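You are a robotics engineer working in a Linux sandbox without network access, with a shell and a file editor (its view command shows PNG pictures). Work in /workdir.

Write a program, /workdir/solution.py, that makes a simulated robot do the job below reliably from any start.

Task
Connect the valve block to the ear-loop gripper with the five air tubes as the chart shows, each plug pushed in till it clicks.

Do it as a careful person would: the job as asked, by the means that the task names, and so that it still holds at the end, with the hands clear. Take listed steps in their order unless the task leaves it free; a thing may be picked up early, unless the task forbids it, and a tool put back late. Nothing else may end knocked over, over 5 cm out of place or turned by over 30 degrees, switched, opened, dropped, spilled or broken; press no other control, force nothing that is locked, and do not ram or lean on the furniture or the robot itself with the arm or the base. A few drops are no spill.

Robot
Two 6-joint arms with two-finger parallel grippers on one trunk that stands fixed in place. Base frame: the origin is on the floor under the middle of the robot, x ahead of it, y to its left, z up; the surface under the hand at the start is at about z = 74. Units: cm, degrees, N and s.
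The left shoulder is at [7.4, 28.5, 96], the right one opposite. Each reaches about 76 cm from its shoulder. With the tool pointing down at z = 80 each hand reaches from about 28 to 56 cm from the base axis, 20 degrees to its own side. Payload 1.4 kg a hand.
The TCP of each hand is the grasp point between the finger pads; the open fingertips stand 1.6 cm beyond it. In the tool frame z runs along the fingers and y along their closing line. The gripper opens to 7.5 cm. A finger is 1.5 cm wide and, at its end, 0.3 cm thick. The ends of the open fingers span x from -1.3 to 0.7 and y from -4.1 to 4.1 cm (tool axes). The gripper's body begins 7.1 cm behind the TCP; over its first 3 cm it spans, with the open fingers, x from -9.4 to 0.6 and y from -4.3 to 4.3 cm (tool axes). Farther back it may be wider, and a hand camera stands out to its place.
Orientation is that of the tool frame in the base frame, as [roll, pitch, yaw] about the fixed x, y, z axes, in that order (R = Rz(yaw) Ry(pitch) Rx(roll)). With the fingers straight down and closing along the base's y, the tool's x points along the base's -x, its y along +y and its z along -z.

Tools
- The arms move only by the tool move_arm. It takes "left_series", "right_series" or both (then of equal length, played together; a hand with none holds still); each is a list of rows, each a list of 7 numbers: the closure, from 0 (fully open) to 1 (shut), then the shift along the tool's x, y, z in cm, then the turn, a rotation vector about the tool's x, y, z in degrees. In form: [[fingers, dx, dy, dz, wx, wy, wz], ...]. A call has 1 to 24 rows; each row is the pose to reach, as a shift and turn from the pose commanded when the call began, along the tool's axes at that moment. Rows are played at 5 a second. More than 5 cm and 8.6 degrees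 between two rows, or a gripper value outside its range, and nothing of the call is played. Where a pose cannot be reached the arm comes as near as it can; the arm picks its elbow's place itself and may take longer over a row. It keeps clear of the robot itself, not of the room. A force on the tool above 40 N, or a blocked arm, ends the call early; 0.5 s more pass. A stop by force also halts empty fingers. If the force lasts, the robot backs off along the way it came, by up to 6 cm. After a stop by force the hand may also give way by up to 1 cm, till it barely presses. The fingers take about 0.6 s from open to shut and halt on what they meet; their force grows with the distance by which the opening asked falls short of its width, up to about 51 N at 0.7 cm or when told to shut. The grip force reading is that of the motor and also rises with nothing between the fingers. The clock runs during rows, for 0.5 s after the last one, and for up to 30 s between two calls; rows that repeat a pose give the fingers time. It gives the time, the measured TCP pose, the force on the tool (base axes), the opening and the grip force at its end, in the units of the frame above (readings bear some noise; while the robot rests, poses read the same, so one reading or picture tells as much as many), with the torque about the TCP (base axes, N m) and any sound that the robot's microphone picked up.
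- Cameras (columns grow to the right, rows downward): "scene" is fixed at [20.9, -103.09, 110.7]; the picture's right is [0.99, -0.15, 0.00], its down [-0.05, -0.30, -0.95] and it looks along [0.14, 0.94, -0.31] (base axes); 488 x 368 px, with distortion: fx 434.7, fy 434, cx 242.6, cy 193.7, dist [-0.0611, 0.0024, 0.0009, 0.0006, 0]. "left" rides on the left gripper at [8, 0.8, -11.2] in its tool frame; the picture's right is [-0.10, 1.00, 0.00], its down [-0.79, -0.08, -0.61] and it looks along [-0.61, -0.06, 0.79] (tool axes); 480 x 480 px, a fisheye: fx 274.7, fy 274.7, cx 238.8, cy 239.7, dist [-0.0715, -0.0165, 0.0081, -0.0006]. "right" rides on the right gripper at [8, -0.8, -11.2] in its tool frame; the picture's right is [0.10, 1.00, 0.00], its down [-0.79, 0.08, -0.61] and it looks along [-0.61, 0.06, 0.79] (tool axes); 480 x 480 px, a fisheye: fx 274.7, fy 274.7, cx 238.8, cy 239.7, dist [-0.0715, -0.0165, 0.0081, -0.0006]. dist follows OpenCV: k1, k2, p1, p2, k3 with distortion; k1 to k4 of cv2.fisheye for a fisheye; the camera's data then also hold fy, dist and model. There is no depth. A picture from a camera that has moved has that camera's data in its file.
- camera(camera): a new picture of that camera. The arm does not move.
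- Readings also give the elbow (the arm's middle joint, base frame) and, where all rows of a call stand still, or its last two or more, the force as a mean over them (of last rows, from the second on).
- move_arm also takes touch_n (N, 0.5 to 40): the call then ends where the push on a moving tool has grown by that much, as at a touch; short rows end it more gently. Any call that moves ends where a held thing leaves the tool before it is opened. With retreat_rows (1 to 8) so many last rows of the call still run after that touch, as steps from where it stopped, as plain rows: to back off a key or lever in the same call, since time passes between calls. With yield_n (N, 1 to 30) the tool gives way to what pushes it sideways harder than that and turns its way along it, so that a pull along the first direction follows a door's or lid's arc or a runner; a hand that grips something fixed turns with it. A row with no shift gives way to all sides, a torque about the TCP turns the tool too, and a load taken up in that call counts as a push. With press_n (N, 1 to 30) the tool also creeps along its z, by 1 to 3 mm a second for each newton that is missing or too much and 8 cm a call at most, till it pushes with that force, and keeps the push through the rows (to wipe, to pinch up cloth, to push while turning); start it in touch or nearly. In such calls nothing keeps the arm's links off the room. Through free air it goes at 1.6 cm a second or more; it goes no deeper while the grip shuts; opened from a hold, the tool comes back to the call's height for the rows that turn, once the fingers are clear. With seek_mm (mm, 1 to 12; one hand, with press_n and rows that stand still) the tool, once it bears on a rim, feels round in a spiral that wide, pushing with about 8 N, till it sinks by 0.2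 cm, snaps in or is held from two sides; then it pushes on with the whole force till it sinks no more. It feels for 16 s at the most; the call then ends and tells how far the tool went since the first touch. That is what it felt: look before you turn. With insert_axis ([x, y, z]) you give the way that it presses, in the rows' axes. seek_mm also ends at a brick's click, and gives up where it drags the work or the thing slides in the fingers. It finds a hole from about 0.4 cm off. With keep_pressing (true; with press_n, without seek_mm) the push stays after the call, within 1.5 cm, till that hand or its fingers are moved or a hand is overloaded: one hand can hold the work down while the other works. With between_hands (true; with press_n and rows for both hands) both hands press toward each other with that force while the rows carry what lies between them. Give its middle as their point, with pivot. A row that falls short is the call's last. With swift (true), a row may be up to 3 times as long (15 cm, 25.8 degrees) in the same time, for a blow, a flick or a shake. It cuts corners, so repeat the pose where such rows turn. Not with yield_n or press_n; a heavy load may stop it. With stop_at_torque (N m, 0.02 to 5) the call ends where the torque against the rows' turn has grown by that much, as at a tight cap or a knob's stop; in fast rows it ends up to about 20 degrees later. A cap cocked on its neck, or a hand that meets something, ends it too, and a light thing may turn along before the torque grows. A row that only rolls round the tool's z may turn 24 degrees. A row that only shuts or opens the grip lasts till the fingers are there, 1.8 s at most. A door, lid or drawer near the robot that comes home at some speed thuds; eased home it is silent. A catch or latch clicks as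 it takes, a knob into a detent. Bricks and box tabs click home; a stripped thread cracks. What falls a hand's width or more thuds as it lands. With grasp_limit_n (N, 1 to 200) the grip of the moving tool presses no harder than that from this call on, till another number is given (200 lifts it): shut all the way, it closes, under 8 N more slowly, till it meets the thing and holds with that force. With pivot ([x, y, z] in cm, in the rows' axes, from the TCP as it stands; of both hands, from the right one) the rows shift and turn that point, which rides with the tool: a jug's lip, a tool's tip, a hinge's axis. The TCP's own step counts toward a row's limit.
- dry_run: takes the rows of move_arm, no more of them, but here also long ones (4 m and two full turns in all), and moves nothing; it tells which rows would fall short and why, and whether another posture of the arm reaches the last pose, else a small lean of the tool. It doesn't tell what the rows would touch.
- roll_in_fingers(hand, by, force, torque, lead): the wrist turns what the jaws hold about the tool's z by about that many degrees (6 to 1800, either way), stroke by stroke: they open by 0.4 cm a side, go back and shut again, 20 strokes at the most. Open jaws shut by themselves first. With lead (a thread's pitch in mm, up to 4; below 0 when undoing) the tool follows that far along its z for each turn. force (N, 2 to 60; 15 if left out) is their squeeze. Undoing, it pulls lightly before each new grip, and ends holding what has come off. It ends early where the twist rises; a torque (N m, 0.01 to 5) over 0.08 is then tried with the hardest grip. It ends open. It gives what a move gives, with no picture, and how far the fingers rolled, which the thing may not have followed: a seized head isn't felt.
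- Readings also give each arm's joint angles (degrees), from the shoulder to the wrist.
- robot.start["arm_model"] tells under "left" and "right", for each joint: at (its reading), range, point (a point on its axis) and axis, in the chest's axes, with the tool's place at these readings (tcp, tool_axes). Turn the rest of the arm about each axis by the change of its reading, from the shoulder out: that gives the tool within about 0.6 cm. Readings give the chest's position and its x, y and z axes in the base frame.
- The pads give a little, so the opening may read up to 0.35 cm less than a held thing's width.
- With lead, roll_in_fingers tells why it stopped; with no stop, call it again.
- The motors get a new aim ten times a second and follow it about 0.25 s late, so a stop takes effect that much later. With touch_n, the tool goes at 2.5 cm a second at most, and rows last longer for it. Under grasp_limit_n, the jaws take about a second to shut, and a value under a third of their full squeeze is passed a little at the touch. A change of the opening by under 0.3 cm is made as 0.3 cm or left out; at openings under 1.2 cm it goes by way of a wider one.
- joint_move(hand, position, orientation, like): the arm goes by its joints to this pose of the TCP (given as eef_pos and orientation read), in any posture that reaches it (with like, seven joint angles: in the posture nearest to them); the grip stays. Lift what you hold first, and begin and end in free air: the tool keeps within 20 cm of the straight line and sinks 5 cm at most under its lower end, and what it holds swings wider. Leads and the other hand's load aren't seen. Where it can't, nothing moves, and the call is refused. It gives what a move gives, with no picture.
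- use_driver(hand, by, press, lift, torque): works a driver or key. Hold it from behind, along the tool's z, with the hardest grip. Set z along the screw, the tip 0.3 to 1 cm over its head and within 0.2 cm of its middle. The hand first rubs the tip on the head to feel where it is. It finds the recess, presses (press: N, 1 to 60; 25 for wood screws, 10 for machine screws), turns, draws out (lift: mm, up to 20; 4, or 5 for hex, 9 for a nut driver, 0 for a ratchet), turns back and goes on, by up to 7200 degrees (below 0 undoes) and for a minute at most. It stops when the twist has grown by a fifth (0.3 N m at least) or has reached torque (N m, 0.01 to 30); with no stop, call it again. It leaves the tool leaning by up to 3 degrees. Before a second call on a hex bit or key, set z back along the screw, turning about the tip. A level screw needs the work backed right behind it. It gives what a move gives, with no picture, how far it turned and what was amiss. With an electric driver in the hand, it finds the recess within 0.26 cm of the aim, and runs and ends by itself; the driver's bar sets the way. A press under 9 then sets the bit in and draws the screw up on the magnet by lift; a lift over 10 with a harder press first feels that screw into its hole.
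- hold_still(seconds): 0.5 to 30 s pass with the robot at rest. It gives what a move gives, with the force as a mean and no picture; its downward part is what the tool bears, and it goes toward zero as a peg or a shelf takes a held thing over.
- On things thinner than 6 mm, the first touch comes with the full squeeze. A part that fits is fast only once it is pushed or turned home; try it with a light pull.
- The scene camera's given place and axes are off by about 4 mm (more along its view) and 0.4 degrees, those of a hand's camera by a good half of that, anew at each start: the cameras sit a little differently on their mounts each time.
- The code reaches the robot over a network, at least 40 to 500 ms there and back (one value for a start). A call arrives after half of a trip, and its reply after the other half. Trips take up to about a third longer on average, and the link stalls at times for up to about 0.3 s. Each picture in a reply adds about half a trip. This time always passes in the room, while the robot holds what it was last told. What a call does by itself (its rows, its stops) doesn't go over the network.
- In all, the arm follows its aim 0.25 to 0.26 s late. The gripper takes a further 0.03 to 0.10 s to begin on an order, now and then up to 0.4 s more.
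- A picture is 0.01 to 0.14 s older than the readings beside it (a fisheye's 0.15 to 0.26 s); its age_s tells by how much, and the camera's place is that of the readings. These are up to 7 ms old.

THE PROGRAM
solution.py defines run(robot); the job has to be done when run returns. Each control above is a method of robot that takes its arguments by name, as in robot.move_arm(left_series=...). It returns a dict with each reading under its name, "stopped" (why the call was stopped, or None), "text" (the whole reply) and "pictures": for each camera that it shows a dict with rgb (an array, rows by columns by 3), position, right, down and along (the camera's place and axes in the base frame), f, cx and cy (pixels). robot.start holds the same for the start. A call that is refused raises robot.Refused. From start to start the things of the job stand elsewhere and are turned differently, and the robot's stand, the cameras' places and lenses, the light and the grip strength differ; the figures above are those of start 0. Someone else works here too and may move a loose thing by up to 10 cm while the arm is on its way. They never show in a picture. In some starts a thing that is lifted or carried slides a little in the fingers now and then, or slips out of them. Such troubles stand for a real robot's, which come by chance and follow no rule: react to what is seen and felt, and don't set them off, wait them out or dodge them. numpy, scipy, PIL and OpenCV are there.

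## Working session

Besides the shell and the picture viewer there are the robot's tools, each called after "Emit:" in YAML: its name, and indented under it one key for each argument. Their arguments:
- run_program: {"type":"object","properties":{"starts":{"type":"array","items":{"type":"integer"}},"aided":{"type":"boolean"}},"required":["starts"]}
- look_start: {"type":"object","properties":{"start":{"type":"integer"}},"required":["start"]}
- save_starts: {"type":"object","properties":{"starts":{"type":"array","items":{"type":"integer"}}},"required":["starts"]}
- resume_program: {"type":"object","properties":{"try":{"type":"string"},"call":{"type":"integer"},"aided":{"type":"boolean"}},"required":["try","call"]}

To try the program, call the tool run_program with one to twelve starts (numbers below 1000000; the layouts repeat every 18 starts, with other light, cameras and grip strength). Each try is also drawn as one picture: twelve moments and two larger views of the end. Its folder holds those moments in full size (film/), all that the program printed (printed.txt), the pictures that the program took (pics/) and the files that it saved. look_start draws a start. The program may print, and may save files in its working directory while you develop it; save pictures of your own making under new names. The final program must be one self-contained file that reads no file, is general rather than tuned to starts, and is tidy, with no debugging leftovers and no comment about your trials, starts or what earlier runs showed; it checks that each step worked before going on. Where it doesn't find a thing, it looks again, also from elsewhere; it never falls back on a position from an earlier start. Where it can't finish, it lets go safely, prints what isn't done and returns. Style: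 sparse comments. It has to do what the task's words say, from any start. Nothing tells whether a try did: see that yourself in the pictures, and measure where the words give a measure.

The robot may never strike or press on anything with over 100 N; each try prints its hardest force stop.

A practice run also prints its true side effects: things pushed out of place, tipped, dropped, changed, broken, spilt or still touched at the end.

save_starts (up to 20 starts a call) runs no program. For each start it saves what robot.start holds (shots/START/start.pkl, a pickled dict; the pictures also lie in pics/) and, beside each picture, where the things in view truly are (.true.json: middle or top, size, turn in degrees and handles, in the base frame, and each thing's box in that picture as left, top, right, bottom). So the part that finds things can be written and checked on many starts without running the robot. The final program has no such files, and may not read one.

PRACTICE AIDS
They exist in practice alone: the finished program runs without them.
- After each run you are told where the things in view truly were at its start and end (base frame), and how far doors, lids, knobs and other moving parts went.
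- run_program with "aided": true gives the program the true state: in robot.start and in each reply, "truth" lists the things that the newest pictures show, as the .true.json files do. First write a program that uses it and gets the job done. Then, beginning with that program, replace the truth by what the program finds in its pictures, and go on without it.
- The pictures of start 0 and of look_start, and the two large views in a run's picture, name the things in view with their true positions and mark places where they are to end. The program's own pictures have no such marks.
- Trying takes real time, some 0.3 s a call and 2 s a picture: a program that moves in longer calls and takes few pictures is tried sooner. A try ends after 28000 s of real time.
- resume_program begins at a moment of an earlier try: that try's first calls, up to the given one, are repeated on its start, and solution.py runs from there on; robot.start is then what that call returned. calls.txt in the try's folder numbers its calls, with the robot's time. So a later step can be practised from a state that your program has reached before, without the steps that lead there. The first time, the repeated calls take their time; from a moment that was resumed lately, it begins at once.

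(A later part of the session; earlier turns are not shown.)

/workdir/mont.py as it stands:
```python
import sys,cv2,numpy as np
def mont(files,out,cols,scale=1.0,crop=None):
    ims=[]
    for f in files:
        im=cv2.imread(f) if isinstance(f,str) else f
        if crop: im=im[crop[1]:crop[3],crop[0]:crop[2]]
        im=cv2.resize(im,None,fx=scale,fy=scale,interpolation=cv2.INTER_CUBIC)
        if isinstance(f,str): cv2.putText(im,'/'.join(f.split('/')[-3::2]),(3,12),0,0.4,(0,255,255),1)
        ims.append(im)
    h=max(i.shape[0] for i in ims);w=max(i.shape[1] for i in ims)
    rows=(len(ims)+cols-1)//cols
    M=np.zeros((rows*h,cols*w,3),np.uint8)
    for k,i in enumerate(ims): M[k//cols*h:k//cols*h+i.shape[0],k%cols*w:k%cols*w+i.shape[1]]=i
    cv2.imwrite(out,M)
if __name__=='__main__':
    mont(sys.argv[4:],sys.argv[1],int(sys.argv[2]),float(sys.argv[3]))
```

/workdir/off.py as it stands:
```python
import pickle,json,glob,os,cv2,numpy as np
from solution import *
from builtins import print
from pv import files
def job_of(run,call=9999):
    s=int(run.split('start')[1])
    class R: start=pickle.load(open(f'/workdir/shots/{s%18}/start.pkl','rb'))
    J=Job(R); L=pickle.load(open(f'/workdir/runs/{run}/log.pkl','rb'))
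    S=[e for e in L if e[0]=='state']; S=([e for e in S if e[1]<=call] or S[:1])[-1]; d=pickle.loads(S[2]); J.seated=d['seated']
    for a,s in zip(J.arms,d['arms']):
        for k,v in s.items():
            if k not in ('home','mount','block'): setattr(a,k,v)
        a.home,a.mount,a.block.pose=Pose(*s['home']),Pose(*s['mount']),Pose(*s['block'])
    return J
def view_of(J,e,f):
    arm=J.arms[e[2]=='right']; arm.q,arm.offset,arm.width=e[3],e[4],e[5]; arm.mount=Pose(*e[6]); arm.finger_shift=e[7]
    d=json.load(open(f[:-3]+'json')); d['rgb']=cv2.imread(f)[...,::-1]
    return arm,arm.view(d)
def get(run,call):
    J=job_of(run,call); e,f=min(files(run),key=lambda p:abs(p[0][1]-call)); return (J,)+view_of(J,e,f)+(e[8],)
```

```bash
cd /workdir && sed -n 1,400p src/e_job.py
```

```text
class Job:
    SLAB = (Pose(np.zeros(3), np.eye(3)), np.array([-20, -43, STAND_FOOT]), np.array([STAND, 43, 86]))

    def __init__(self, robot):
        self.link = Link(robot)
        self.arms = [Arm(self.link, "left", Block("valve")), Arm(self.link, "right", Block("gripper"))]
        self.reset()  #D

    def reset(self):  #D
        self.seated = set()
        self.rounds, self.tidied, self.failures = Counter(), Counter(), Counter()
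        self.staged, self.detours, self.retaken = Counter(), Counter(), Counter()
        self.edge = STAND
        self.views, self.loose, self.missed = [], [], []
        self.holding = None

    # ---- moving

    def play(self, plans, pace=1.0, hold=0):
        """Run the arms' aims together."""
        series = {arm: arm.steps(aims, pace) for arm, aims in plans.items()}
        count = max(map(len, series.values())) + hold
        for first in range(0, count, 24):
            part = {arm: (aims + aims[-1:] * count)[first:min(first + 24, count)] for arm, aims in series.items()}
            reply = self.link.call("move_arm", **{f"{arm.side}_series": arm.rows(aims) for arm, aims in part.items()})
            DBG.move(reply)  #D
            stopped = reply["stopped"] or "would meet" in reply["text"] and "the robot is in its own way"
            for arm, aims in part.items():
                arm.note(reply)
                arm.aim = arm.q if stopped else aims[-1]
            if stopped:
                raise Stop(f"a move was stopped: {stopped}")

    def boxes(self, margin=0.0):
        return [box for arm in self.arms if arm.block.pose for box in arm.block.boxes(margin)]

    def clearance(self, tool, width=WIDE):
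        """The hand's distance from the blocks, the chart and the robot's stand, and its body's from the table."""
        hand = hand_points(width)
        points = tool.at(hand)
        gaps = [np.maximum(low - pose.local(points), pose.local(points) - high).max(1).min()
                for pose, low, high in self.boxes() + [self.SLAB]]
        return min(*gaps, points[hand[:, 2] < -5, 2].min() - TABLE)

    def follow(self, paths, pace=1.0):
        ways = {arm: path[-1] - ([arm.q] + path)[-2] for arm, path in paths.items()}
        self.play({arm: arm.lead(path) for arm, path in paths.items()}, pace)
        for arm, path in paths.items():
            miss = np.linalg.norm(arm.tool().p - arm.tool(path[-1]).p)
            DBG.lag(arm, path[-1])  #D
            arm.learn_sag(ways[arm])
            if miss > 3:
                raise Trouble(f"the {arm.side} hand fell short by {miss:.1f} cm")

    def go(self, arm, *poses):
        self.follow({arm: [arm.need(pose) for pose in poses]}, 0.7)

    def route(self, arm, pose):
        """A joint path to this pose, over as much extra height as keeps the hand clear, or else by the perch."""
        goal, here = arm.need(pose), arm.tool()
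        room = min(2.5, self.clearance(here), self.clearance(pose)) - 0.3
        floor = min(here.p[2], pose.p[2], TABLE + 8) - 0.5
        rises = ((0, 0), (4, 0), (0, 4), (4, 4), (9, 4), (4, 9), (9, 9), (14, 14))
        for via, (first, last) in itertools.product(([], [self.perch(arm)]), rises):
            stops = [here.moved(UP * first)] * (first > 0) + via + [pose.moved(UP * last)] * (last > 0)
            path = [arm.reach(stop) for stop in stops] + [goal]
            if all(q is not None for q in path):
                tools = (arm.tool(q) for a, b in zip([arm.q] + path, path) for q in np.linspace(a, b, 10))
                if all(self.clearance(tool) > room and tool.p[2] > floor for tool in tools):
                    return path
        raise Trouble(f"no clear way for the {arm.side} hand")

    def travel(self, goals):
        """Take the hands to these poses. A hand that has none gets out of the way first."""
        for idle in (arm for arm in self.arms if arm not in goals):
            places = [p for arm, pose in goals.items() for p in (pose.p, arm.tool().p)]
            rest = self.perch(idle, outwards=12 * any(abs(p[1] - self.perch(idle).p[1]) < 22 for p in places))
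            if np.linalg.norm(idle.tool().p - rest.p) > 3:
                self.follow({idle: self.route(idle, rest)})
        self.follow({arm: self.route(arm, pose) for arm, pose in goals.items()})

    def grip(self, arm, width):
        arm.open_to(width)
        self.play({arm: [arm.aim]}, hold=3)

    def release(self, arm):
        self.holding = None
        self.grip(arm, NARROW)

    @staticmethod
    def perch(arm, ahead=0, outwards=0, up=0, tilt=0):
        return Pose(np.array([34. + ahead, -6 + (28 + outwards) * arm.sign, 99 + up]), tool_turn(180, -tilt))

    # ---- finding the blocks

    def prepare(self):
        """Find each block, and calibrate each arm and its camera on it."""
        views = {arm: [arm.view(self.link.start["pictures"][arm.side])] for arm in self.arms}
        for shift in ([0, 0, 0], [-5, 5, 2], [3, -5, 0], [-4, 11, 4], [-4, -11, 4]):
            self.travel({arm: Pose(np.array([41, -9.5 + 14 * arm.sign, 94]) + shift, tool_turn(180, -25))
                         for arm in self.arms})
            for arm in self.arms:
                views[arm].append(arm.look())
                pose = None if arm.block.pose else arm.block.search(views[arm][-1])
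                if pose:
                    arm.sight(views[arm][-1], pose)
                    arm.block.pose = pose
                    arm.calibrate_joints()
            if all(arm.block.pose for arm in self.arms):
                break
        else:
            raise Trouble("a block was not found")
        for place, swing, tilt in (([-5, 0, 10], 0, -55), ([-6, 4, 11], -25, -35)):
            self.travel({arm: Pose(arm.block.pose.at(np.multiply(place, [1, arm.sign, 1])),
                                   tool_turn(arm.block.pose.yaw + 180 + swing * arm.sign, tilt)) for arm in self.arms})
            for arm in self.arms:
                view = arm.look()
                views[arm].append(view)
                pose = arm.block.locate(view, arm.block.pose, 8) or arm.block.search(view)
                if pose:
                    arm.sight(view, pose)
                    arm.calibrate_joints()
        self.travel({arm: self.perch(arm, -4, 0, -6, -6) for arm in self.arms})
        for arm in self.arms:
            views[arm].append(arm.look())
            arm.calibrate_mount(views[arm])
            arm.calibrate_joints()
            view = arm.look()
            arm.calibrate_place(view)
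            self.edge = max(self.edge, view.brink() + arm.shift[0] + 1.3)
            print("edge", self.edge)  #D

    # ---- finding the plugs

    def missing(self):
        return [(colour, arm) for arm in self.arms for colour in arm.block.order() if (colour, arm.side) not in self.seated]

    def find(self, colour, arm):
        """Survey the table for the end of this tube that goes to this arm's block, from several places if need be."""
        self.views, seen, outer = [], [], None
        ends = sum(c == colour for c, _ in self.missing())
        for place in ((0, 0, 0, 0), (7, -7, -4, 22), (-4, 9, -2, 0), (7, 8, -4, 22), (-5, -8, -2, 0)):
            goals = {a: self.perch(a, *place) for a in self.arms}
            goals = {a: pose for a, pose in goals.items()
                     if np.linalg.norm(a.tool().p - pose.p) > 2 and a.reach(pose) is not None}
            for a in goals:
                a.open_to(NARROW)
            if goals:
                self.travel(goals)
            for a in self.arms:
                self.views.append(a.look())
                seen += self.views[-1].plugs([37, a.tool().p[1]], (23, 34), self.boxes(0.5))
            seen = [plug for plug in seen if plug.p[0] > self.edge - 1.8]
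            seen = distinct(seen, lambda plug: np.linalg.norm(plug.p - plug.view.camera.p) / 100 - plug.score)
            self.loose = [plug for plug in seen if plug.score > 0.6]
            DBG.survey(self.loose)  #D
            same = [plug for plug in seen if plug.colour == colour][:ends]
            outer = max(same, key=lambda plug: plug.p[1] * arm.sign, default=None)
            if outer and len(same) < ends and level(outer.heading)[1] * arm.sign < 0.7:
                outer = None
            if outer and outer.score > 0.6 and (min(p.score for p in same) > 0.6 or level(outer.heading)[1] * arm.sign > 0.7):
                break
        return outer

    def refind(self, arm, plug):
        view = arm.look()
        near = view.plugs(plug.p, (13, 13), self.boxes(0.2), [plug.colour])
        for other in near:
            if np.linalg.norm(other.p - plug.p) < 2 and level(other.heading) @ level(plug.heading) < -0.85 \
                    and other.score < plug.score - 0.15:
                other.heading += 180
        DBG.plug(arm, plug, near)  #D
        return min(near, key=lambda other: np.linalg.norm(other.p - plug.p) - 10 * other.score, default=None)

    # ---- picking

    @staticmethod
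    def grasp_pose(plug, grasp):
        """The tool's pose with the fingertips down on the table beside the plug."""
        R = tool_turn(plug.heading + grasp.swing, grasp.tilt, grasp.lean)
        R = R @ turn([0, DBG.pick_tilt * (grasp.tilt == TILT), 0])  #D
        tips = box_points([-1.0, -NARROW / 2 - 0.2, 1.6], [0.7, NARROW / 2 + 0.2, 1.6]) @ R.T
        p = plug.p - R @ plug.held_at(grasp)
        if isinstance(plug, Stretch) or not grasp.suits_port:
            p = p + R[:, 2] * (TABLE - p[2] - tips[:, 2].min()) / R[2, 2]
        return Pose(p, R)

    @staticmethod
    def hover(pose):
        return pose.moved(1.5 * UP - 5 * pose.R[:, 2])

    def feasible(self, arm, plug, grasp, margin=1.0):
        pose = self.grasp_pose(plug, grasp)
        poses = (pose, self.hover(pose))
        return all(self.clearance(p, max(grasp.opening, WIDE)) > 0.6 * margin for p in poses) and \
            all(arm.reach(p, 4 * margin) is not None for p in poses)

    def plugs_under_hand(self, place, grasp):
        """A price for other plugs under the fingers. These push aside what they graze, and stall on the rest."""
        price = 0
        for other in self.loose:
            s, t, _ = (other.p - place.p) @ turn(UP * (place.heading + grasp.swing))
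            overlap = grasp.opening / 2 + 1.25 + 0.2 * abs(s) - abs(t)
            if overlap > 0 and -3 - max(grasp.tilt, 0) / 10 < s < 1.5 and other is not place:
                price += 2 if overlap > 0.75 and s > -4.5 else 0.4
        return price

    def tubes_in_the_way(self, plug):
        """Points of the plug's own tube, and of the others by colour. Closer looks overrule the survey."""
        seen = [other.view.tubes_round(other, self.boxes(0.2)) for other in (*plug.earlier, plug)]
        foreign = [(colour, points) for tubes in seen[len(seen) > 1:] for colour, points in tubes.items()]
        for other in self.loose:
            foreign = [(colour, points[(np.linalg.norm(plug.p + points - other.p, axis=1) > 1.5) | (colour != other.colour)])
                       for colour, points in foreign]
        return seen[0][plug.colour], [(colour, points) for colour, points in foreign if colour != plug.colour]

    def choose(self, arm, plug, detour):
        """The cheapest way to take this plug; the detour is the price of laying it down on its way to the port."""
        own, foreign = self.tubes_in_the_way(plug)
        options = [(price, arm, grasp) for price, grasp in port_grasps()]
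        options += [(price + detour + 1.5 * (carrier is not arm), carrier, grasp) for carrier in self.arms
                    for price, grasp in other_grasps(45, (0, 12, -12), (NARROW, TIGHT)) if not grasp.suits_port]

        def within(points, grasp, back, front, inner, outer):
            s, t, _ = (points @ turn(UP * (plug.heading + grasp.swing))).T
            return points[(back < s) & (s < front) & (inner <= np.abs(t)) & (np.abs(t) < outer)]

        @cache
        def rate(grasp):
            half, back = grasp.opening / 2, -1.8 - max(grasp.tilt, 0) / 30
            colour, hits = max(((colour, within(points, grasp, back, 1.8, 0, half + 0.5)) for colour, points in foreign),
                               key=lambda tube: len(tube[1]))
            tube = (colour, plug.p + min(hits, key=np.linalg.norm)) if len(hits) > 25 else None
            # A finger that comes down on the plug's own tube tips the plug up.
            tipped = grasp.suits_port and len(within(own, grasp, -5, -2.6, half - 0.05, half + 2.5)) > 8
            return self.plugs_under_hand(plug, grasp) + 1.2 * tipped + bool(tube) * (2 + len(hits) / 400), tube

        for price, carrier, grasp in sorted(options, key=lambda option: option[0] + rate(option[2]._replace(lean=0))[0]):
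            if self.feasible(carrier, plug, grasp):
                print("   choose", carrier.side, tuple(round(float(v), 1) for v in grasp), round(price, 2), rate(grasp._replace(lean=0)), [round(rate(g)[0], 1) for _, g in port_grasps()[:9]])  #D
                return carrier, grasp, rate(grasp._replace(lean=0))[1]
        return None

    def approach(self, arm, plug, detour):
        """Hover over the plug, following it where it was moved, till a closer look bears the choice of grasp out."""
        for _ in range(6):
            choice = self.choose(arm, plug, detour)
            if choice is None:
                return None
            carrier, pose = choice[0], self.hover(self.grasp_pose(plug, choice[1]))
            tool = carrier.tool()
            if plug.earlier and np.linalg.norm(tool.p - pose.p) < 4 and np.linalg.norm(turn_of(tool.R.T @ pose.R)) < 22:
                return choice
            carrier.open_to(NARROW)
            self.travel({carrier: pose})
            seen = self.refind(carrier, plug)
            if seen is None:
                raise Trouble(f"the {plug.colour} plug is not where it was")
            shift = seen.p - plug.p
            settled = np.linalg.norm(shift) < 2.5 and level(seen.heading) @ level(plug.heading) > 0.97
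            plug.earlier = (*plug.earlier, replace(plug)) if settled else ()
            for other in self.loose:
                other.p = other.p + shift * settled
            plug.p, plug.heading, plug.score, plug.view = seen.p, seen.heading, seen.score, seen.view
        raise Trouble(f"the {plug.colour} plug does not stay put")

    def straddle(self, arm, plug, grasp):
        """Lower the open fingers round the plug till they touch the table.

        Returns how far the hand stays above its aim, or None where it does not come to rest in the right place.
        """
        exact = grasp.suits_port and not isinstance(plug, Stretch)
        back = UP if exact else -self.grasp_pose(plug, grasp).R[:, 2]
        way = arm.run_up(self.grasp_pose(plug, grasp), 2.4 * back)
        trail, height, lead, touched = arm.trail(way), 1.5, 0, False
        axes = turn(UP * (plug.heading + 180 * round(grasp.swing / 180))).T[:2]
        for _ in range(7):
            pose = self.grasp_pose(plug, grasp).moved(height * back + lead * axes[0])
            try:
                self.play({arm: arm.glide(pose, way, trail)}, 0.7)
            except Stop:
                height, touched = height + 0.3, True
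                continue
            shift = plug.shift_in(arm.look(), axes)
            if shift is None:
                return None
            plug.p = plug.p + shift @ axes
            error = self.grasp_pose(plug, grasp).p - arm.tool().p
            along, across = axes @ error
            gap = arm.tool().p[2] - pose.p[2]
            print("   glide", round(height, 2), shift, round(float(DBG.front), 2), "err", axes @ error, "gap", gap.round(2), DBG.truth(plug.colour, plug.p))  #D
            if height > 1:
                trail = arm.aim - arm.q
                if np.linalg.norm(error + height * back) < 1.2:
                    height = arm.touch
            elif gap < 0.09 and height > -1.3 and not touched:
                height -= 0.25
            elif (-0.25 < along < 0.4 if exact else abs(along) < 0.7) and abs(across) < 0.5 \
                    and gap < (0.72 if exact else 1):
                arm.touch = min(height + 0.15 * (gap > 0.3), -0.3)
                return gap
            else:
                # The hand may press down on the tube and so drive the plug ahead of it.
                lead = shift[0] if 0.4 < shift[0] < 1.2 else 0
        return None

    def pick(self, arm, plug, grasp):
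        """Returns how far the plug's axis is likely to lie short of its usual depth in the fingers."""
        arm.open_to(grasp.opening)
        gap = self.straddle(arm, plug, grasp)
        pose = self.grasp_pose(plug, grasp)
        if gap is not None:
            self.holding = arm, plug, grasp
            self.grip(arm, 0)
            print("   width", arm.width, arm.tool().p - pose.p, tuple(grasp)[:3], round(grasp.opening, 1))  #D
        self.go(arm, pose.moved(1.5 * UP), self.hover(pose))
        if gap is None:
            raise Trouble(f"the fingers do not get round the {plug.colour} plug")
        self.check_grip()
        return 0.32 - 0.65 * gap - 0.6 * (arm.width - 1.46)

    def check_grip(self):
        arm, plug, _ = self.holding
        if not 1.05 < arm.width < 1.8:
            raise Trouble(f"the grip on the {plug.colour} plug reads {arm.width} cm")

    # ---- shifting tubes

    def stretches(self, colour, near):
        """Free stretches of this tube in the survey's pictures, the nearest first."""
        found = [spot for view in self.views
                 for spot in view.stretches(colour, [37, view.tool.p[1]], (23, 30), self.boxes(0.5))]
        return sorted(found, key=lambda spot: np.linalg.norm(spot.p - near))

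    def drag(self, moves):
        """Pinch a tube at the first of these stretches that a hand gets at, and move it by the shift given with it."""
        for spot, shift in [move for move in moves if self.may_drag(*move)][:50]:
            places = (spot, replace(spot, p=spot.p + shift))
            arms = sorted((arm for arm in self.arms if abs(arm.points[0, 1] - spot.p[1]) < 42),
                          key=lambda arm: abs(arm.points[0, 1] - spot.p[1]))
            for arm, (_, grasp) in itertools.product(arms, other_grasps(60, [0], [NARROW])):
                if all(not self.plugs_under_hand(place, grasp) and self.feasible(arm, place, grasp) for place in places):
                    print("   drag", spot.colour, spot.p[:2], round(spot.heading), shift[:2], arm.side, tuple(grasp)[:3])  #D
                    self.missed.append(spot.p)
                    self.pinch(arm, spot, grasp, shift)
                    self.missed.pop()
                    return True
        return False

    def may_drag(self, spot, shift):
        """Not where that failed before, next to a plug, towards the edge or away from where the tube is plugged in."""
        goal = spot.p + shift
        ports = [arm.block.pose.at(arm.block.port_of(spot.colour)) for arm in self.arms
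                 if (spot.colour, arm.side) in self.seated]
        return (goal[0] > min(self.edge + 4, spot.p[0])
                and all(np.linalg.norm(spot.p - p) > 3 for p in self.missed)
                and all(np.linalg.norm(spot.p - plug.p) > 4 for plug in self.loose)
                and all(np.linalg.norm(goal - p) - np.linalg.norm(spot.p - p) < 3 + np.linalg.norm(spot.p - p) / 8 for p in ports))

    def pinch(self, arm, spot, grasp, shift):
        arm.open_to(grasp.opening)
        self.travel({arm: self.hover(self.grasp_pose(spot, grasp))})
        near = arm.look().stretches(spot.colour, spot.p, (4, 4), self.boxes(0.2))
        if near:
            seen = min(near, key=lambda other: np.linalg.norm(other.p - spot.p))
            across = level(seen.heading + 90)
            spot.p = spot.p + across * ((seen.p - spot.p) @ across)
        if self.straddle(arm, spot, grasp) is None:
            raise Trouble(f"the fingers do not get round the {spot.colour} tube")
        pose = self.grasp_pose(spot, grasp)
        try:
            self.grip(arm, 0)
            print("   pinched", len(near), arm.width, arm.tool().p - pose.p)  #D
            if not 0.05 < arm.width < 0.6:
                raise Trouble(f"the fingers missed the {spot.colour} tube")
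            for step in np.linspace(0, shift, int(np.linalg.norm(shift) / 3.2) + 2)[1:]:
                self.go(arm, pose.moved(1.8 * UP + step - unit(shift)), pose.moved(1.8 * UP + step))
                if np.linalg.norm(arm.tool().p - pose.p - 1.8 * UP - step) > 1.8:
                    raise Trouble(f"the {spot.colour} tube is taut")
            self.go(arm, pose.moved(0.6 * UP + shift))
        finally:
            self.grip(arm, NARROW)
        self.go(arm, self.hover(pose.moved(shift)))

    def make_room(self, plug, colour, place):
        """Move the tube that is in the way away from the plug, or else the plug's own tube away from it."""
        self.tidied[plug.colour] += 1
        moves = []
        for tube, sense, near in ((colour, 1, place), (plug.colour, -1, plug.p)):
            for spot in self.stretches(tube, near):
                across, distance = level(spot.heading + 90), np.linalg.norm(spot.p - near)
                shift = across * np.copysign(4 + 0.2 * distance, sense * (place - plug.p) @ across)
                moves.append((distance + 5 * ((sense < 0) == self.tidied[plug.colour] % 2), spot, shift))
        return self.drag([move[1:] for move in sorted(moves, key=lambda move: move[0]) if move[0] < 22])

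    def rake(self, plug, way):
        """Slide a plug out from beside a block or the stand, with the shut fingertips trailing behind it."""
        options = []
        turns = [(180, TILT, 0), *itertools.product((90, 270), (0, TILT), (20, -20))]
        for arm, (heading, tilt, lean), behind in itertools.product(self.arms, turns, (1.0, 0.6, 0.2)):
```

```bash
cd /workdir && sed -n 400,803p src/e_job.py
```

```text
        for arm, (heading, tilt, lean), behind in itertools.product(self.arms, turns, (1.0, 0.6, 0.2)):
            R = tool_turn(heading, tilt, lean)
            pose = Pose(plug.p - behind * unit(way) - R @ [-1.0 if tilt else -0.15, 0, 1.6], R)
            poses = (pose, self.hover(pose), pose.moved(way))
            gap = min(self.clearance(p, 0) for p in poses)
            if R[:, 2] @ way < 0 and gap > 0.3 and all(arm.reach(p, 4) is not None for p in poses):
                options.append((min(gap, 1.5) + 2 * behind - abs(arm.points[0, 1] - plug.p[1]) / 20, arm, pose))
        if not options or any(np.linalg.norm(plug.p - p) < 1.5 for p in self.missed):
            return False
        _, arm, pose = max(options, key=lambda option: option[0])
        self.missed.append(plug.p)
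        arm.open_to(NARROW)
        self.travel({arm: self.hover(pose)})
        seen = self.refind(arm, plug) or plug
        print("   rake", arm.side, plug.p, seen.p, pose.p, round(pose.yaw), pose.R[:, 2], way, arm.touch)  #D
        if np.linalg.norm(seen.p - plug.p) < 2.5:
            pose, back = pose.moved(seen.p - plug.p + UP * arm.touch), -2.4 * pose.R[:, 2]
            run_up = arm.run_up(pose, back)
            arm.open_to(0)
            self.play({arm: arm.glide(pose.moved(back), run_up, arm.trail(run_up))}, 0.7)
            self.play({arm: arm.glide(pose, run_up, arm.aim - arm.q)}, 0.7)
            print("   down", arm.tool().p - pose.p, arm.look() and DBG.truth(plug.colour, plug.p))  #D
            self.play({arm: arm.lead([arm.need(pose.moved(way))])}, 0.3)
            print("   raked", arm.tool().p - pose.p, arm.look() and DBG.truth(plug.colour, plug.p))  #D
            self.go(arm, self.hover(pose.moved(way)))
        return True

    def pull_out(self, colour, arm, plug, within=np.inf):
        """Get a plug that is hidden or hard to get at towards the middle of the table, directly or by its tube."""
        middle = (self.edge + 5 + arm.block.pose.p[0] - FRONT) / 2
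        near = plug.p if plug else np.array([middle, arm.block.pose.p[1] + 12 * arm.sign, TABLE])
        if abs(near[0] - middle) > 5 and self.rake(plug, np.array([np.copysign(5, middle - near[0]), 0, 0])):
            return True
        moves = []
        for spot in self.stretches(colour, near):
            ahead = np.copysign(np.clip(1.5 * abs(middle - spot.p[0]), 5, 9), middle - (plug or spot).p[0])
            moves.append((spot, np.array([ahead, 0 if plug else 5 * arm.sign, 0])))
        return self.drag([move for move in moves if np.linalg.norm(move[0].p - near) < within])

    @staticmethod
    def overhung(colour, arm, points):
        """Whether these points lie where the tubes that go into the block before this one come to hang."""
        x, y, _ = (arm.block.pose.local(points) - arm.block.port_of(colour)).T
        return (colour != arm.block.order()[0]) & (x.T > -FRONT - 13) & (y.T * arm.sign < -PITCH / 2)

    def exposed(self, colour, arm):
        """A plug to move before this one is plugged in, and its arm: it might slide off the table or get covered."""
        for plug in self.loose:
            owners = [a for c, a in self.missing() if c == plug.colour]
            owner = max(owners, key=lambda a: level(plug.heading)[1] * a.sign, default=None)
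            if owner and self.staged[plug.colour, owner] < 2:
                order = owner.block.order()
                waits = owner is arm and order.index(plug.colour) > order.index(colour)
                if plug.p[0] < self.edge + 0.8 or waits and self.overhung(plug.colour, owner, plug.p):
                    return plug, owner
        return None

    def stage(self, plug, arm):
        self.staged[plug.colour, arm] += 1
        print("== stage", plug.colour, arm.side, plug.p[:2], plug.heading)  #D
        choice = self.approach(arm, plug, 0)
        if choice:
            self.pick(choice[0], plug, choice[1])
            self.lay_down(arm)
        elif self.pull_out(plug.colour, arm, plug, 16):
            self.staged[plug.colour, arm] -= 0.5

    # ---- laying down

    def free_spot(self, arm, plug, carrier, grasp):
        """A bare place nearby from which this arm can take the plug to its port."""
        step = 0.25
        grid = plane(np.array([34., -10., TABLE + 0.3]), [1, 0, 0], [0, 1, 0], 22, 52, step)
        bare, nearest = np.zeros(grid.shape[:2], np.uint8), np.full(grid.shape[:2], np.inf)
        for view in self.views:
            distance = np.linalg.norm(grid - view.camera.p, axis=2)
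            use = (view.sample(view.table_part(self.boxes()), grid) > 0.9) & (distance < nearest)
            bare[use], nearest[use] = view.sample(view.tints[-1], grid)[use] < 0.8, distance[use]
        room = cv2.distanceTransform(bare * (grid[..., 0] > self.edge), cv2.DIST_L2, 5) * step
        room = cv2.erode(room, np.ones((1, 17), np.uint8))
        inwards = np.maximum(0, (plug.p[1] - grid[..., 1]) * arm.sign)
        cost = np.linalg.norm(grid - plug.p, axis=2) + inwards + 12 * np.maximum(0, 3.5 - room) + 100 * (room < 2)
        cost += 20 * self.overhung(plug.colour, arm, grid)
        for other in self.loose:
            cost += 8 * (other is not plug) * np.all(np.abs(grid - other.p) < [4.5, 8, 2], axis=2)
        for other in self.arms:
            if (plug.colour, other.side) in self.seated:
                port = other.block.pose.at(other.block.port_of(plug.colour))
                cost += 10 * np.maximum(0, np.linalg.norm(grid - port, axis=2) - 44)
        places, cost = grid[::6, ::6].reshape(-1, 3), cost[::6, ::6].ravel()
        # A bent tube turns its plug back to where it pointed, so that heading should be in reach there too.
        for headings, count in (([plug.heading], 60), ([], 300)):
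            for k in np.argsort(cost)[:count]:
                spot, *sprung = (Plug(plug.colour, np.r_[places[k, :2], LYING], heading, 1, None)
                                 for heading in [90 * arm.sign] + headings)
                if self.feasible(arm, spot, Grasp(), 2.5) and self.feasible(carrier, spot, grasp) \
                        and all(any(self.feasible(arm, other, Grasp(swing), 1.5) for swing in (0, 9, -9, 17, -17))
                                for other in sprung):
                    return spot
        return None

    def lay_down(self, arm, anywhere=True):
        """Lay the held plug on a free spot, for this arm to take, or else back where it was."""
        carrier, plug, grasp = self.holding
        grasp = grasp._replace(swing=180 * round(grasp.swing / 180))
        spot = anywhere and self.free_spot(arm, plug, carrier, grasp)
        pose = self.grasp_pose(spot, grasp) if spot else self.grasp_pose(plug, self.holding[2])
        print("   lay", pose.p, bool(spot))  #D
        self.travel({carrier: self.hover(pose)})
        self.play({carrier: carrier.lead([carrier.need(pose.moved(UP * h)) for h in (1.3, 0)])}, 0.5)
        self.release(carrier)
        self.go(carrier, pose.moved(1.5 * UP), self.hover(pose))

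    # ---- plugging in

    def stem_tip(self, view, colour, otherwise):
        """Where the held plug's stem ends, in the tool frame."""
        shift = view.front_shift(colour, view.tool.at(HELD), view.tool.R @ AXIS, view.tool.R[:, 1], 0.72, 0.3)
        print("   held", shift, round(float(DBG.front), 2))  #D
        if shift is not None and not -0.5 < shift[0] < 0.6:
            raise Trouble(f"the {colour} plug sits badly in the fingers")
        return otherwise if shift is None else HELD + AXIS * (shift[0] + STEM_TIP)

    def enter(self, arm, port, stem, tilt, expected):
        """Feel for the port's mouth with the stem's tip. How deep the plug sits in the fingers does not show."""
        self.retaken[port.colour, arm] = 2
        way = arm.run_up(port.pose(stem, [0, 0, 0], tilt), 2.4 * UP)
        trail, lead = arm.trail(way), 0.1
        places = np.arange(-1.2, 1.25, 0.05)
        odds = 1 / (1 + ((places - expected) / 0.2) ** 2)
        for _ in range(10):
            place = places[np.convolve(odds, np.hanning(11), "same").argmax()]
            self.play({arm: arm.glide(port.pose(stem, [place - lead, 0, 0.8], tilt), way, trail)}, 0.7)
            self.check_grip()
            if port.measure(stem)[2] < 0.15:
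                trail = trail - way / 3
                continue
            trail = arm.aim - arm.q
            aims = arm.glide(port.pose(stem, [place - lead, 0, -0.35], tilt), way, trail)
            self.play({arm: aims + [aims[-1] + arm.pressing(force) for force in (0, 1.5, 3, 5, 7)]}, 0.7)
            print("   aim", round(place, 2), round(lead, 2))  #D
            tip = port.measure(stem)
            if tip[2] < -0.3:
                return tip
            # A tip that misses slides a little way on; one that has sunk a little is on the mouth's chamfer.
            near = np.exp(-(np.hypot(places - tip[0] + 0.1, tip[1]) / 0.35) ** 4)
            odds *= 0.4 + near if tip[2] < -0.11 else 1.05 - near
            lead = np.clip(lead + 0.5 * (tip[0] - 0.15 - place), -0.3, 0.5)
            self.play({arm: [aims[-1]]}, 0.7)
        raise Trouble(f"the {port.colour} plug does not find its port")

    @property
    def clicked(self):
        return self.link.clicks > 0

    def push(self, arm, pose):
        """Press harder and harder till the plug clicks, and then pull lightly."""
        home, limit = arm.need(pose) + arm.sag, arm.strongest_push()
        aims = [home]
        with suppress(Stop):
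            for force in [*range(15, limit - 1, 5), limit]:
                self.play({arm: aims + [home + arm.pressing(force)]}, 0.5, 2)
                aims = []
                print("   push", force, "of", limit, arm.tool().p - arm.tool(home).p)  #D
                if self.clicked:
                    break
        self.play({arm: [home - arm.pressing(2.5 * self.clicked)]}, 0.8, 1)

    def seat(self, arm, port, stem, tilts, enough, needed):
        """Push the plug home, or deep enough, and return its depth. One that is askew jams till it is tilted back."""
        for tilt in tilts:
            pose = port.pose(port.point(-0.45 * UP), -UP * (0.45 + STEM + port.offset(stem)[2]), tilt)
            if arm.reach(pose) is not None:
                print("   seat", tilt)  #D
                self.push(arm, pose)
                if port.measure(stem)[2] < -enough or self.clicked:
                    break
        if port.offset(stem)[2] > -needed and not self.clicked:
            raise Trouble(f"the {port.colour} plug jams in its port")
        return -port.offset(stem)[2]

    def regrip(self, arm, port, depth):
        """Take a plug that stands in its port higher up and more steeply, which gives more force.

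        Returns the tool's tilt and the stem's tip in the tool frame.
        """
        edge = np.array([0.1, 0, 1.6])
        for tilt in (60, 52, 44, TILT):
            grip = UP * (STEM - depth + 0.85 + 0.6 * np.cos(np.radians(tilt)))
            if all(arm.reach(port.pose(edge, grip + UP * z, tilt), 3) is not None for z in (-0.6, 5)):
                break
        print("   regrip", tilt, depth)  #D
        self.release(arm)
        self.go(arm, port.pose(edge, grip + UP, tilt))
        way = arm.run_up(port.pose(edge, grip, tilt), 2.0 * UP)
        trail = arm.trail(way)
        port.measure(edge)
        for _ in range(3):
            self.play({arm: arm.glide(port.pose(edge, grip, tilt), way, trail)}, 0.7)
            trail, miss = arm.aim - arm.q, np.abs(port.measure(edge) - grip).max()
            if miss < 0.3:
                break
            if miss > 1.3:
                raise Trouble(f"the fingers do not get round the {port.colour} plug in its port")
        in_front = port.frame.at(port.place + [-12, 0, LYING - BLOCK_TOP])
        self.holding = arm, Plug(port.colour, in_front, 90 * arm.sign, 1, None), Grasp()
        self.grip(arm, 0)
        self.check_grip()
        port.measure(edge)
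        return tilt, port.point(-depth * UP)

    def withdraw(self, arm):
        """Lift the hand, with more and more force as long as something holds it back."""
        low = arm.tool()
        raised = next((q for q in (arm.reach(low.moved(UP * h)) for h in (3.5, 2.5, 2)) if q is not None), arm.q)
        with suppress(Stop):
            for force in (0, 4, 8, 12, 16):
                self.play({arm: [raised + arm.sag - arm.pressing(force)]}, 0.5, 1)
                print("   pull", force, arm.tool().p - low.p)  #D
                if arm.tool().p[2] > low.p[2] + 1.6:
                    break
        self.play({arm: [raised + arm.sag]}, 0.5, 1)

    def sweep(self, arm, port, stem, tilt, side):
        """Rake a tube that lies at the port off the block's top, with the held plug's stem."""
        way = ([0.9, 0.6, 2.5], [1.0, 0.6, -0.1], [-2, 0.7, -0.1], [-4.5, 1.5, -0.1], [-6, 2.5, -1.2], [-6, 2.5, 4], [-1, 0, 4])
        self.follow({arm: [arm.need(port.pose(stem, np.multiply(p, [1, side, 1]), tilt)) for p in way]}, 0.3)
        port.measure(stem)

    def rises(self, arm, colours):
        """How far these plugs stand above their seats. A tube in the line of sight reads too high, so look again."""
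        here, rises = arm.tool(), dict.fromkeys(colours, np.nan)
        for aside in (0, 4, -4):
            if aside and arm.reach(here.moved([0, aside, 1])) is not None:
                self.go(arm, here.moved([0, aside, 1]))
            view = arm.look()
            pose = arm.block.locate(view, arm.block.pose)
            if pose:
                rises = {colour: np.fmin(rise, arm.block.rise(view, pose, colour)) for colour, rise in rises.items()}
                print("   rises", {c: round(float(r), 2) for c, r in rises.items()}, [DBG.truth(c, view.tool.p)[5:] for c in rises])  #D
                if all(rise < PLAY for rise in rises.values()):
                    break
        return rises

    def let_go(self, arm, port):
        self.release(arm)
        self.go(arm, *(arm.tool().moved(port.frame.R @ way) for way in ([-2.5, 0, 1], [-6, 0, 8])))

    def settle(self, arm, port):
        """See whether the plug in this port is home. One that stays high has a tube under it, which is raked away."""
        for side in (1, -1, 0):
            rise = np.nan_to_num(self.rises(arm, [port.colour])[port.colour], nan=0 if self.clicked else 0.4)
            if self.clicked and (rise < PLAY or not side):
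                break
            port.measure(HELD)
            tilt, stem = self.regrip(arm, port, STEM - rise)
            if not side:
                raise Trouble(f"the {port.colour} plug does not go home")
            self.withdraw(arm)
            self.link.clicks = int(port.measure(stem)[2] < 0)
            if not self.clicked:
                self.sweep(arm, port, stem, tilt, side * arm.sign)
                self.enter(arm, port, stem, tilt, 0)
            self.seat(arm, port, stem, tilt + SWAYS, STEM + 1, 0.9)
            self.let_go(arm, port)
        self.seated.add((port.colour, arm.side))
        self.link.clicks = 0

    def insert(self, arm, colour, expected):
        port, stem = Port(arm, colour), self.stem_tip(arm.look(), colour, HELD + AXIS * STEM_TIP)
        self.travel({arm: port.pose(stem, [-1, 0, 5])})
        self.check_grip()
        port.measure(stem)
        stem = self.stem_tip(port.view, colour, stem)
        misfit = self.enter(arm, port, stem, TILT, expected + np.median(arm.misfits))[0] - expected
        side = 1 if misfit < np.median(arm.misfits) else -1
        print("   misfit", round(misfit, 2), "expected", round(expected, 2), "usual", np.median(arm.misfits).round(2))  #D
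        arm.misfits.append(misfit)
        depth = self.seat(arm, port, stem, TILT + side * np.array([0, 7, -7]), 0.82, 0.65)
        if not self.clicked:
            tilt, stem = self.regrip(arm, port, depth)
            self.seat(arm, port, stem, tilt + side * SWAYS, 1.12, 0.9)
        self.let_go(arm, port)
        self.settle(arm, port)

    # ---- the whole job

    def connect(self, colour, arm, plug):
        """Plug in this end of the tube, or take a step that makes that possible."""
        pair = colour, arm
        if (plug is None or plug.score < 0.6) and self.retaken[pair] > 0 and not self.seen_empty(*pair):
            return self.take_up(*pair)
        detour = 1 + 0.7 * self.detours[pair] - 2 * self.failures[colour]
        choice = plug and self.failures[colour] < 2 and self.approach(arm, plug, detour)
        if not choice:
            self.failures[colour] = 0
            if not self.pull_out(colour, arm, plug):
                self.missed.clear()
                self.rounds[pair] += 2
                raise Trouble(f"no hand gets at the {colour} plug for the {arm.block.kind} block")
            return None
        carrier, grasp, tube = choice
        if tube and self.tidied[colour] < 2 and self.make_room(plug, *tube):
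            return None
        self.tidied[colour] = 0
        expected = self.pick(carrier, plug, grasp)
        self.failures[colour] = 0
        self.detours[pair] = 0 if grasp.suits_port else self.detours[pair] + 1
        return self.insert(arm, colour, expected) if grasp.suits_port else self.lay_down(arm)

    def seen_empty(self, colour, arm):
        return any(arm.block.is_empty(view, colour) for view in self.views[self.arms.index(arm)::2])

    def take_up(self, colour, arm):
        """Go on with a plug that was left standing in its port."""
        self.retaken[colour, arm] -= 1
        port = Port(arm, colour)
        self.travel({arm: port.pose(HELD, [-6, 0, 9])})
        self.settle(arm, port)

    def recover(self, arm):
        """Back off from where a step failed, and put down what is still held."""
        for a in self.arms:
            if a.tool().p[2] < BLOCK_TOP + 6:
                with suppress(Trouble):
                    self.withdraw(a)
        for anywhere in (True, False):
            if self.holding and self.holding[0].width > 0.1:
                with suppress(Trouble):
                    self.lay_down(arm, anywhere)
        if self.holding:
            with suppress(Trouble):
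                self.release(self.holding[0])

    def check(self):
        """Take the hands clear and look whether a plug has come out again."""
        for _ in range(3):
            try:
                self.travel({arm: self.perch(arm) for arm in self.arms})
                break
            except Trouble:
                self.recover(self.arms[0])
        self.views = [arm.look() for arm in self.arms]
        self.seated -= {(colour, arm.side) for arm in self.arms for colour in COLOURS if self.seen_empty(colour, arm)}

    def inspect(self, arm):
        """Look along the block for plugs that have crept up since they were pushed in."""
        self.travel({arm: Port(arm, arm.block.order()[2]).pose(HELD, [-6, 0, 10])})
        for colour, rise in self.rises(arm, [colour for colour, side in self.seated if side == arm.side]).items():
            if rise > PLAY:
                self.seated.discard((colour, arm.side))
                self.link.clicks = 1
                self.take_up(colour, arm)

    def attempt(self, colour, arm):
        self.link.clicks = 0
        self.rounds[colour, arm] += 1
        try:
            plug = self.find(colour, arm)
            DBG.task(self, arm, plug, colour)  #D
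            exposed = self.exposed(colour, arm)
            if exposed:
                self.rounds[colour, arm] -= 1
                colour, arm = exposed[0].colour, exposed[1]
                self.stage(*exposed)
            else:
                self.connect(colour, arm, plug)
        except Trouble as trouble:
            print("Trying again:", trouble)
            self.failures[colour] += 1
            self.recover(arm)
        if self.link.clicks < 0:
            before = len(self.seated)
            self.check()
            if len(self.seated) == before:
                self.seated -= {(colour, other.side) for other in self.arms}

    def work(self):
        self.prepare()
        for patience in (12, 20, 28):
            while pair := next((pair for pair in self.missing() if self.rounds[pair] < patience), None):
                if sum(self.rounds.values()) > DBG.rounds: return self.check()  #D
                self.attempt(*pair)
            for arm in self.arms if patience == 12 else ():
                try:
                    self.inspect(arm)
                except Trouble:
                    self.recover(arm)
            self.check()
            if not self.missing():
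                break


def run(robot):
    job = Job(robot)
    DBG.begin(job)  #D
    try:
        job.work()
    except Trouble as trouble:
        print("Stopped:", trouble)
    finally:  #D
        DBG.end(job)  #D
    for colour, arm in job.missing():
        print(f"Not done: the {colour} tube at the {arm.block.kind} block")
```

```bash
cd /workdir && cat lg.py pv.py t26.py res.py x_rake.py ed.py build.py; ls; ls tries 2>/dev/null | tail -15
```

```text
import sys,re
run=sys.argv[1]; a=int(sys.argv[2]) if len(sys.argv)>2 else 0; b=int(sys.argv[3]) if len(sys.argv)>3 else 9999; pat=sys.argv[4] if len(sys.argv)>4 else '.'
for l in open(f'/workdir/runs/{run}/log.txt'):
    m=re.match(r'\[(\d+)\]',l)
    if m and a<=int(m[1])<=b and re.search(pat,l) and "None ['stops so far" not in l: print(re.sub(r' +',' ',l.rstrip()).replace('[ ','[').replace(' ]',']')[:170])
# usage: pv.py cols scale [crop=x0,y0,x1,y1] run:call,call ...
import sys,pickle,glob,cv2,numpy as np,os
from mont import mont
def files(run):
    L=[e for e in pickle.load(open(f'/workdir/runs/{run}/log.pkl','rb')) if e[0]=='pic']
    F=[f for f in sorted(glob.glob(f'/workdir/runs/{run}/pics/*.png'),key=lambda f:int(os.path.basename(f).split('_')[0])) if not os.path.basename(f).startswith('000')]
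    return list(zip(L,F[-len(L):] if len(F)>len(L) and 'res' in sys.argv else F))
if __name__=='__main__':
    cols,scale=int(sys.argv[1]),float(sys.argv[2]); crop=None; ims=[]
    for a in sys.argv[3:]:
        if a.startswith('crop='): crop=[int(v) for v in a[5:].split(',')]; continue
        if a=='res': continue
        run,calls=a.split(':'); P=files(run)
        for c in calls.split(','):
            e,f=min(P,key=lambda p:abs(p[0][1]-int(c))); im=cv2.imread(f)
            if crop: im=im[crop[1]:crop[3],crop[0]:crop[2]]
            im=cv2.resize(im,None,fx=scale,fy=scale,interpolation=cv2.INTER_CUBIC); cv2.putText(im,f'{run[4:]}:{e[1]}',(3,12),0,0.45,(0,255,255),1); ims.append(im)
    mont(ims,'/workdir/v/a.png',cols)
from off import *
import sys
from mont import mont
def top(run,call,scale=5):
    J=job_of(run,call); F=files(run)
    grid=plane(np.array([36.,-10.,TABLE+0.3]),[-1,0,0],[0,-1,0],24,52,1/scale)
    out=np.zeros(grid.shape,np.float32); best=np.full(grid.shape[:2],np.inf)
    for side in ('left','right'):
        e,f=[p for p in F if p[0][1]<=call and p[0][2]==side][-1]
        arm,v=view_of(J,e,f); d=np.linalg.norm(grid-v.camera.p,axis=2); use=(v.sample(v.open_part,grid)>0.9)&(d<best)
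        out[use]=v.sample(v.rgb,grid)[use]; best[use]=d[use]
    im=np.ascontiguousarray(np.uint8(np.clip(out,0,255))[...,::-1]); cv2.putText(im,f'{run[4:]}:{call}',(3,12),0,0.45,(0,0,255),1)
    return im
def surveys(run):
    return [int(l[1:l.index(']')]) for l in open(f'/workdir/runs/{run}/log.txt') if '] survey' in l]
if __name__=='__main__':
    ims=[]
    for a in sys.argv[3:]:
        run,cs=a.split(':')
        for c in cs.split(','): ims.append(top(run,surveys(run)[0] if c=='0' else int(c),int(sys.argv[2])))
    mont(ims,'/workdir/v/a.png',int(sys.argv[1]))
# usage: res.py RUN CALL [extra.py]  -> solution.py that restores the job's state of that call
import sys,pickle,base64,subprocess
run,call=sys.argv[1],int(sys.argv[2])
L=pickle.load(open(f'/workdir/runs/{run}/log.pkl','rb'))
S=[e for e in L if e[0]=='state' and e[1]<=call][-1]; print('state of call',S[1])
qs={}
for e in L:
    if e[0]=='move' and e[1]<=call: txt=e[2]
code=f'''
def restore(robot):
    d=pickle.loads(base64.b64decode({base64.b64encode(S[2])!r}))
    job=Job.__new__(Job); job.link=Link(robot); job.arms=[]
    for side,kind,s in zip(("left","right"),("valve","gripper"),d["arms"]):
        a=Arm.__new__(Arm); a.link,a.side,a.block,a.sign=job.link,side,Block(kind),1 if side=="left" else -1
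        for k,v in s.items():
            if k not in ("home","mount","block"): setattr(a,k,v)
        a.home,a.mount,a.block.pose=Pose(*s["home"]),Pose(*s["mount"]),Pose(*s["block"]); a.sightings=[]; a.misfits=s.get("misfits",[0.0])
        r={{}}
        for l in {txt!r}.splitlines():
            if l.startswith(side+"_") and ": " in l:
                k,v=l.split(": ",1)
                try: r[k]=eval(v)
                except Exception: pass
        a.note(r); job.arms.append(a)
    arms=job.arms
    job.reset(); job.arms=arms; job.seated=d["seated"]; DBG.calls={call}
    job.prepare=lambda:None
    return job
def run(robot):
    job=restore(robot); DBG.begin(job)
    try: body(job)
    except Trouble as t: print("Stopped:",t)
    finally: DBG.end(job)
def body(job): job.work()
'''
open('/workdir/_res.py','w').write(code)
subprocess.run(['python3','/workdir/build.py','_res.py']+sys.argv[3:],cwd='/workdir')
def run(robot):
    job=Job(robot); DBG.begin(job)
    try:
        job.prepare(); R=job.arms[1]; L=job.arms[0]
        job.find('yellow',R); DBG.state(job)
        print('SUM secure',job.secure(R))
        for k in range(2):
            job.find('yellow',R); print('SUM secure',job.secure(R))
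        # push the plug nearest to the gripper block against it, then rake it out again
        bx=R.block.pose.p[0]-FRONT
        for k in range(3):
            job.find('yellow',R)
            c=[p for p in job.loose if -30<p.p[1]<22]
            p=max(c,key=lambda p:p.p[0])
            print('SUM nearest',p.colour,p.p,bx)
            if p.p[0]>bx-2.5: break
            job.missed.clear(); job.rake(p,np.array([min(7,bx-1.5-p.p[0]),0,0]))
        job.missed.clear()
        for k in range(2):
            job.find('yellow',R)
            q=min([o for o in job.loose if o.colour==p.colour],key=lambda o:np.linalg.norm(o.p-p.p))
            print('SUM now',q.p,q.heading,job.any_grasp(R,q))
            if k==0: print('SUM pull',job.pull_out(q.colour,R,q))
        job.check()
    except Trouble as t: print('Stopped:',t)
    finally: DBG.end(job)
def sub(path,old,new,count=1):
    s=open(path).read(); assert s.count(old)>=1,(path,old[:60]); assert count!=1 or s.count(old)==1,('multi',old[:60]); open(path,'w').write(s.replace(old,new))
def between(path,a,b,new):
    s=open(path).read(); i=s.index(a); j=s.index(b,i+len(a)) if b else len(s); open(path,'w').write(s[:i]+new+s[j:])
A,B,C,D,E_=[f'/workdir/src/{n}.py' for n in ('a_base','b_view','c_block','d_arm','e_job')]
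import sys,pickle,base64,textwrap,numpy as np,cv2
M=pickle.load(open('/workdir/blk2.pkl','rb')); L='# The blocks\' lettering (top labels, front labels, title) as small grey PNG pictures.\nLETTERING = {\n'
for k in ('valve','gripper'):
    P,T=M[k][:2]
    def norm(t): lo,hi=np.percentile(t,[1,99]); return np.round(np.clip((t-lo)/(hi-lo),0,1)*7).astype(np.uint8)*36
    rows=[np.hstack([norm(t) for t in ts]) for ts in (T[1:15:3],T[2:15:3],T[15:])]
    w=max(r.shape[1] for r in rows); S=np.vstack([np.pad(r,((0,0),(0,w-r.shape[1])),mode='edge') for r in rows])
    import io; from PIL import Image
    im=Image.fromarray(S//36,'P'); im.putpalette([v*36 for v in range(8) for _ in range(3)]); f=io.BytesIO(); im.save(f,'PNG',optimize=True,bits=4)
    b=base64.b64encode(f.getvalue()).decode()
    L+=f'    "{k}":\n'+'\n'.join(f'        "{l}"' for l in textwrap.wrap(b,108))+',\n'
L+='}\n'
parts=[open(f'/workdir/src/{n}.py').read() for n in ('a_base','b_view','c_block','d_arm','e_job')]
final='final' in sys.argv
src='\n\n'.join(parts[:1]+([] if final else [open('/workdir/src/dbg.py').read()])+parts[1:]+[L])
if final: src=''.join(l for l in src.splitlines(True) if not l.rstrip().endswith('#D'))
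for a in sys.argv[1:]:
    if a.endswith('.py'): src+='\n\n'+open(a).read()
open('/workdir/solution.py','w').write(src); print(len(src),len(L))
__pycache__
_res.py
arm.py
blk0.pkl
blk0.py
blk1.pkl
blk1.py
blk2.pkl
blk2.py
build.py
cal1.pkl
cal1.py
cal2.py
cam.py
dev.py
e1.py
e19.py
e2.py
e20.py
e3.py
e4.py
ed.py
exp1.py
geo1.py
geo2.py
kin.py
lg.py
lim.py
mont.py
mv.py
off.py
p1.py
p2.py
p3.py
p4.py
pics
ports.pkl
pv.py
res.py
runs
seated.pkl
shots
solution.py
src
src_009
src_014
src_015
src_018
src_019
src_022
src_023
start0
stiff.py
stiff2.py
t1.py
t10.py
t11.py
t12.py
t13.py
t14.py
t15.py
t16.py
t17.py
t2.py
t20.py
t21.py
t22.py
t23.py
t24.py
t25.pkl
t25.py
t26.py
t27.py
t28.py
t29.py
t3.py
t30.py
t31.py
t4.py
t4b.py
t5.py
t6.py
t7.py
t8.py
t9.py
v
x1.py
x2.py
x3.py
x_rake.py
```

```bash
cd /workdir && python3 lg.py 023_start114 200 400 '==|survey|Trying|choose|drag|rake|lay|miss' | cut -c1-220
```

```text
[201] lay [42. -26.04 75.83] True
[208] survey bla(38 -40 276) blu(33 -23 256) gre(46 -33 282) red(41 -28 296) yel(36 -18 268)
[208] == red right at [41.24 -27.69] 296.0 t=290.1 real=694
[208] choose right (0.0, 35.0, 0.0, 3.7) 0.0 (0.0, None) [0.0, 0.0, 0.0, 0.0, 0.0, 0.0, 0.0, 0.0, 0.0]
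[210] choose right (0.0, 35.0, 0.0, 3.7) 0.0 (0.0, None) [0.0, 0.0, 0.0, 0.0, 0.0, 0.0, 0.0, 0.0, 0.0]
[232] survey bla(37 -40 270) blu(34 -23 260) gre(46 -34 280) yel(36 -18 274)
[232] == blue right at [33.93 -23.19] 260.0 t=326.3 real=809
[232] choose right (0.0, 35.0, 0.0, 3.7) 0.0 (0.4, None) [0.4, 0.4, 0.4, 0.4, 0.4, 0.4, 0.4, 0.4, 0.4]
[234] choose right (0.0, 35.0, 0.0, 3.7) 0.0 (0.4, None) [0.4, 0.4, 0.4, 0.4, 0.4, 0.4, 0.4, 0.4, 0.4]
[256] survey bla(37 -40 270) gre(46 -34 282)
[256] == black right at [37.47 -40.08] 270.0 t=360.9 real=902
[256] choose right (0.0, 35.0, 0.0, 3.7) 0.0 (0.0, None) [0.0, 0.0, 0.0, 0.0, 0.0, 0.0, 0.0, 0.0, 0.0]
[258] choose right (0.0, 35.0, 0.0, 3.7) 0.0 (0.0, None) [0.0, 0.0, 0.0, 0.0, 0.0, 0.0, 0.0, 0.0, 0.0]
[283] survey gre(46 -34 282)
[286] survey gre(47 -34 280)
[289] survey gre(47 -34 280)
[292] survey gre(46 -34 282)
[295] survey gre(46 -34 282)
[295] == yellow right at None None t=409.9 real=1016
[295] drag yellow [40.57 5.84] 67 [5. -5.] left (0, 0, 0)
[304] Trying again: the fingers missed the yellow tube
[309] survey gre(46 -34 282)
[312] survey gre(46 -34 282)
[315] survey gre(46 -34 282)
[318] survey gre(46 -34 282)
[321] survey gre(46 -34 282)
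[321] == yellow right at None None t=440.2 real=1068
[321] Trying again: no hand gets at the yellow plug for the gripper block
[324] survey gre(46 -34 282)
[327] survey gre(46 -34 282)
[330] survey gre(46 -34 282)
[333] survey gre(46 -34 282)
[336] survey gre(46 -34 282)
[336] == yellow right at None None t=452.5 real=1088
[336] Trying again: no hand gets at the yellow plug for the gripper block
[339] survey gre(46 -34 282)
[342] survey gre(46 -34 282)
[345] survey gre(46 -34 282)
[348] survey gre(46 -34 282)
[351] survey gre(46 -34 282)
[351] == yellow right at None None t=464.9 real=1109
[351] Trying again: no hand gets at the yellow plug for the gripper block
[354] survey gre(46 -34 282)
[357] survey gre(46 -34 282)
[360] survey gre(46 -34 282)
[363] survey gre(46 -34 282)
[366] survey gre(46 -34 282)
[366] == yellow right at None None t=477.4 real=1129
[366] Trying again: no hand gets at the yellow plug for the gripper block
[369] survey gre(46 -34 282)
[369] == green right at [45.91 -34.19] 282.0 t=479.9 real=1133
[369] choose right (0.0, 35.0, 0.0, 3.7) 0.0 (0.0, None) [0.0, 0.0, 0.0, 0.0, 0.0, 0.0, 0.0, 0.0, 0.0]
[371] choose right (0.0, 35.0, 0.0, 3.7) 0.0 (0.0, None) [0.0, 0.0, 0.0, 0.0, 0.0, 0.0, 0.0, 0.0, 0.0]
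```

```bash
cd /workdir && python3 t26.py 2 7 023_start114:0,208,232,256 && cp v/a.png v/b.png && python3 pv.py 3 1 023_start114:282,285,286,291,292,295 && echo ok
```

```text
ok
```

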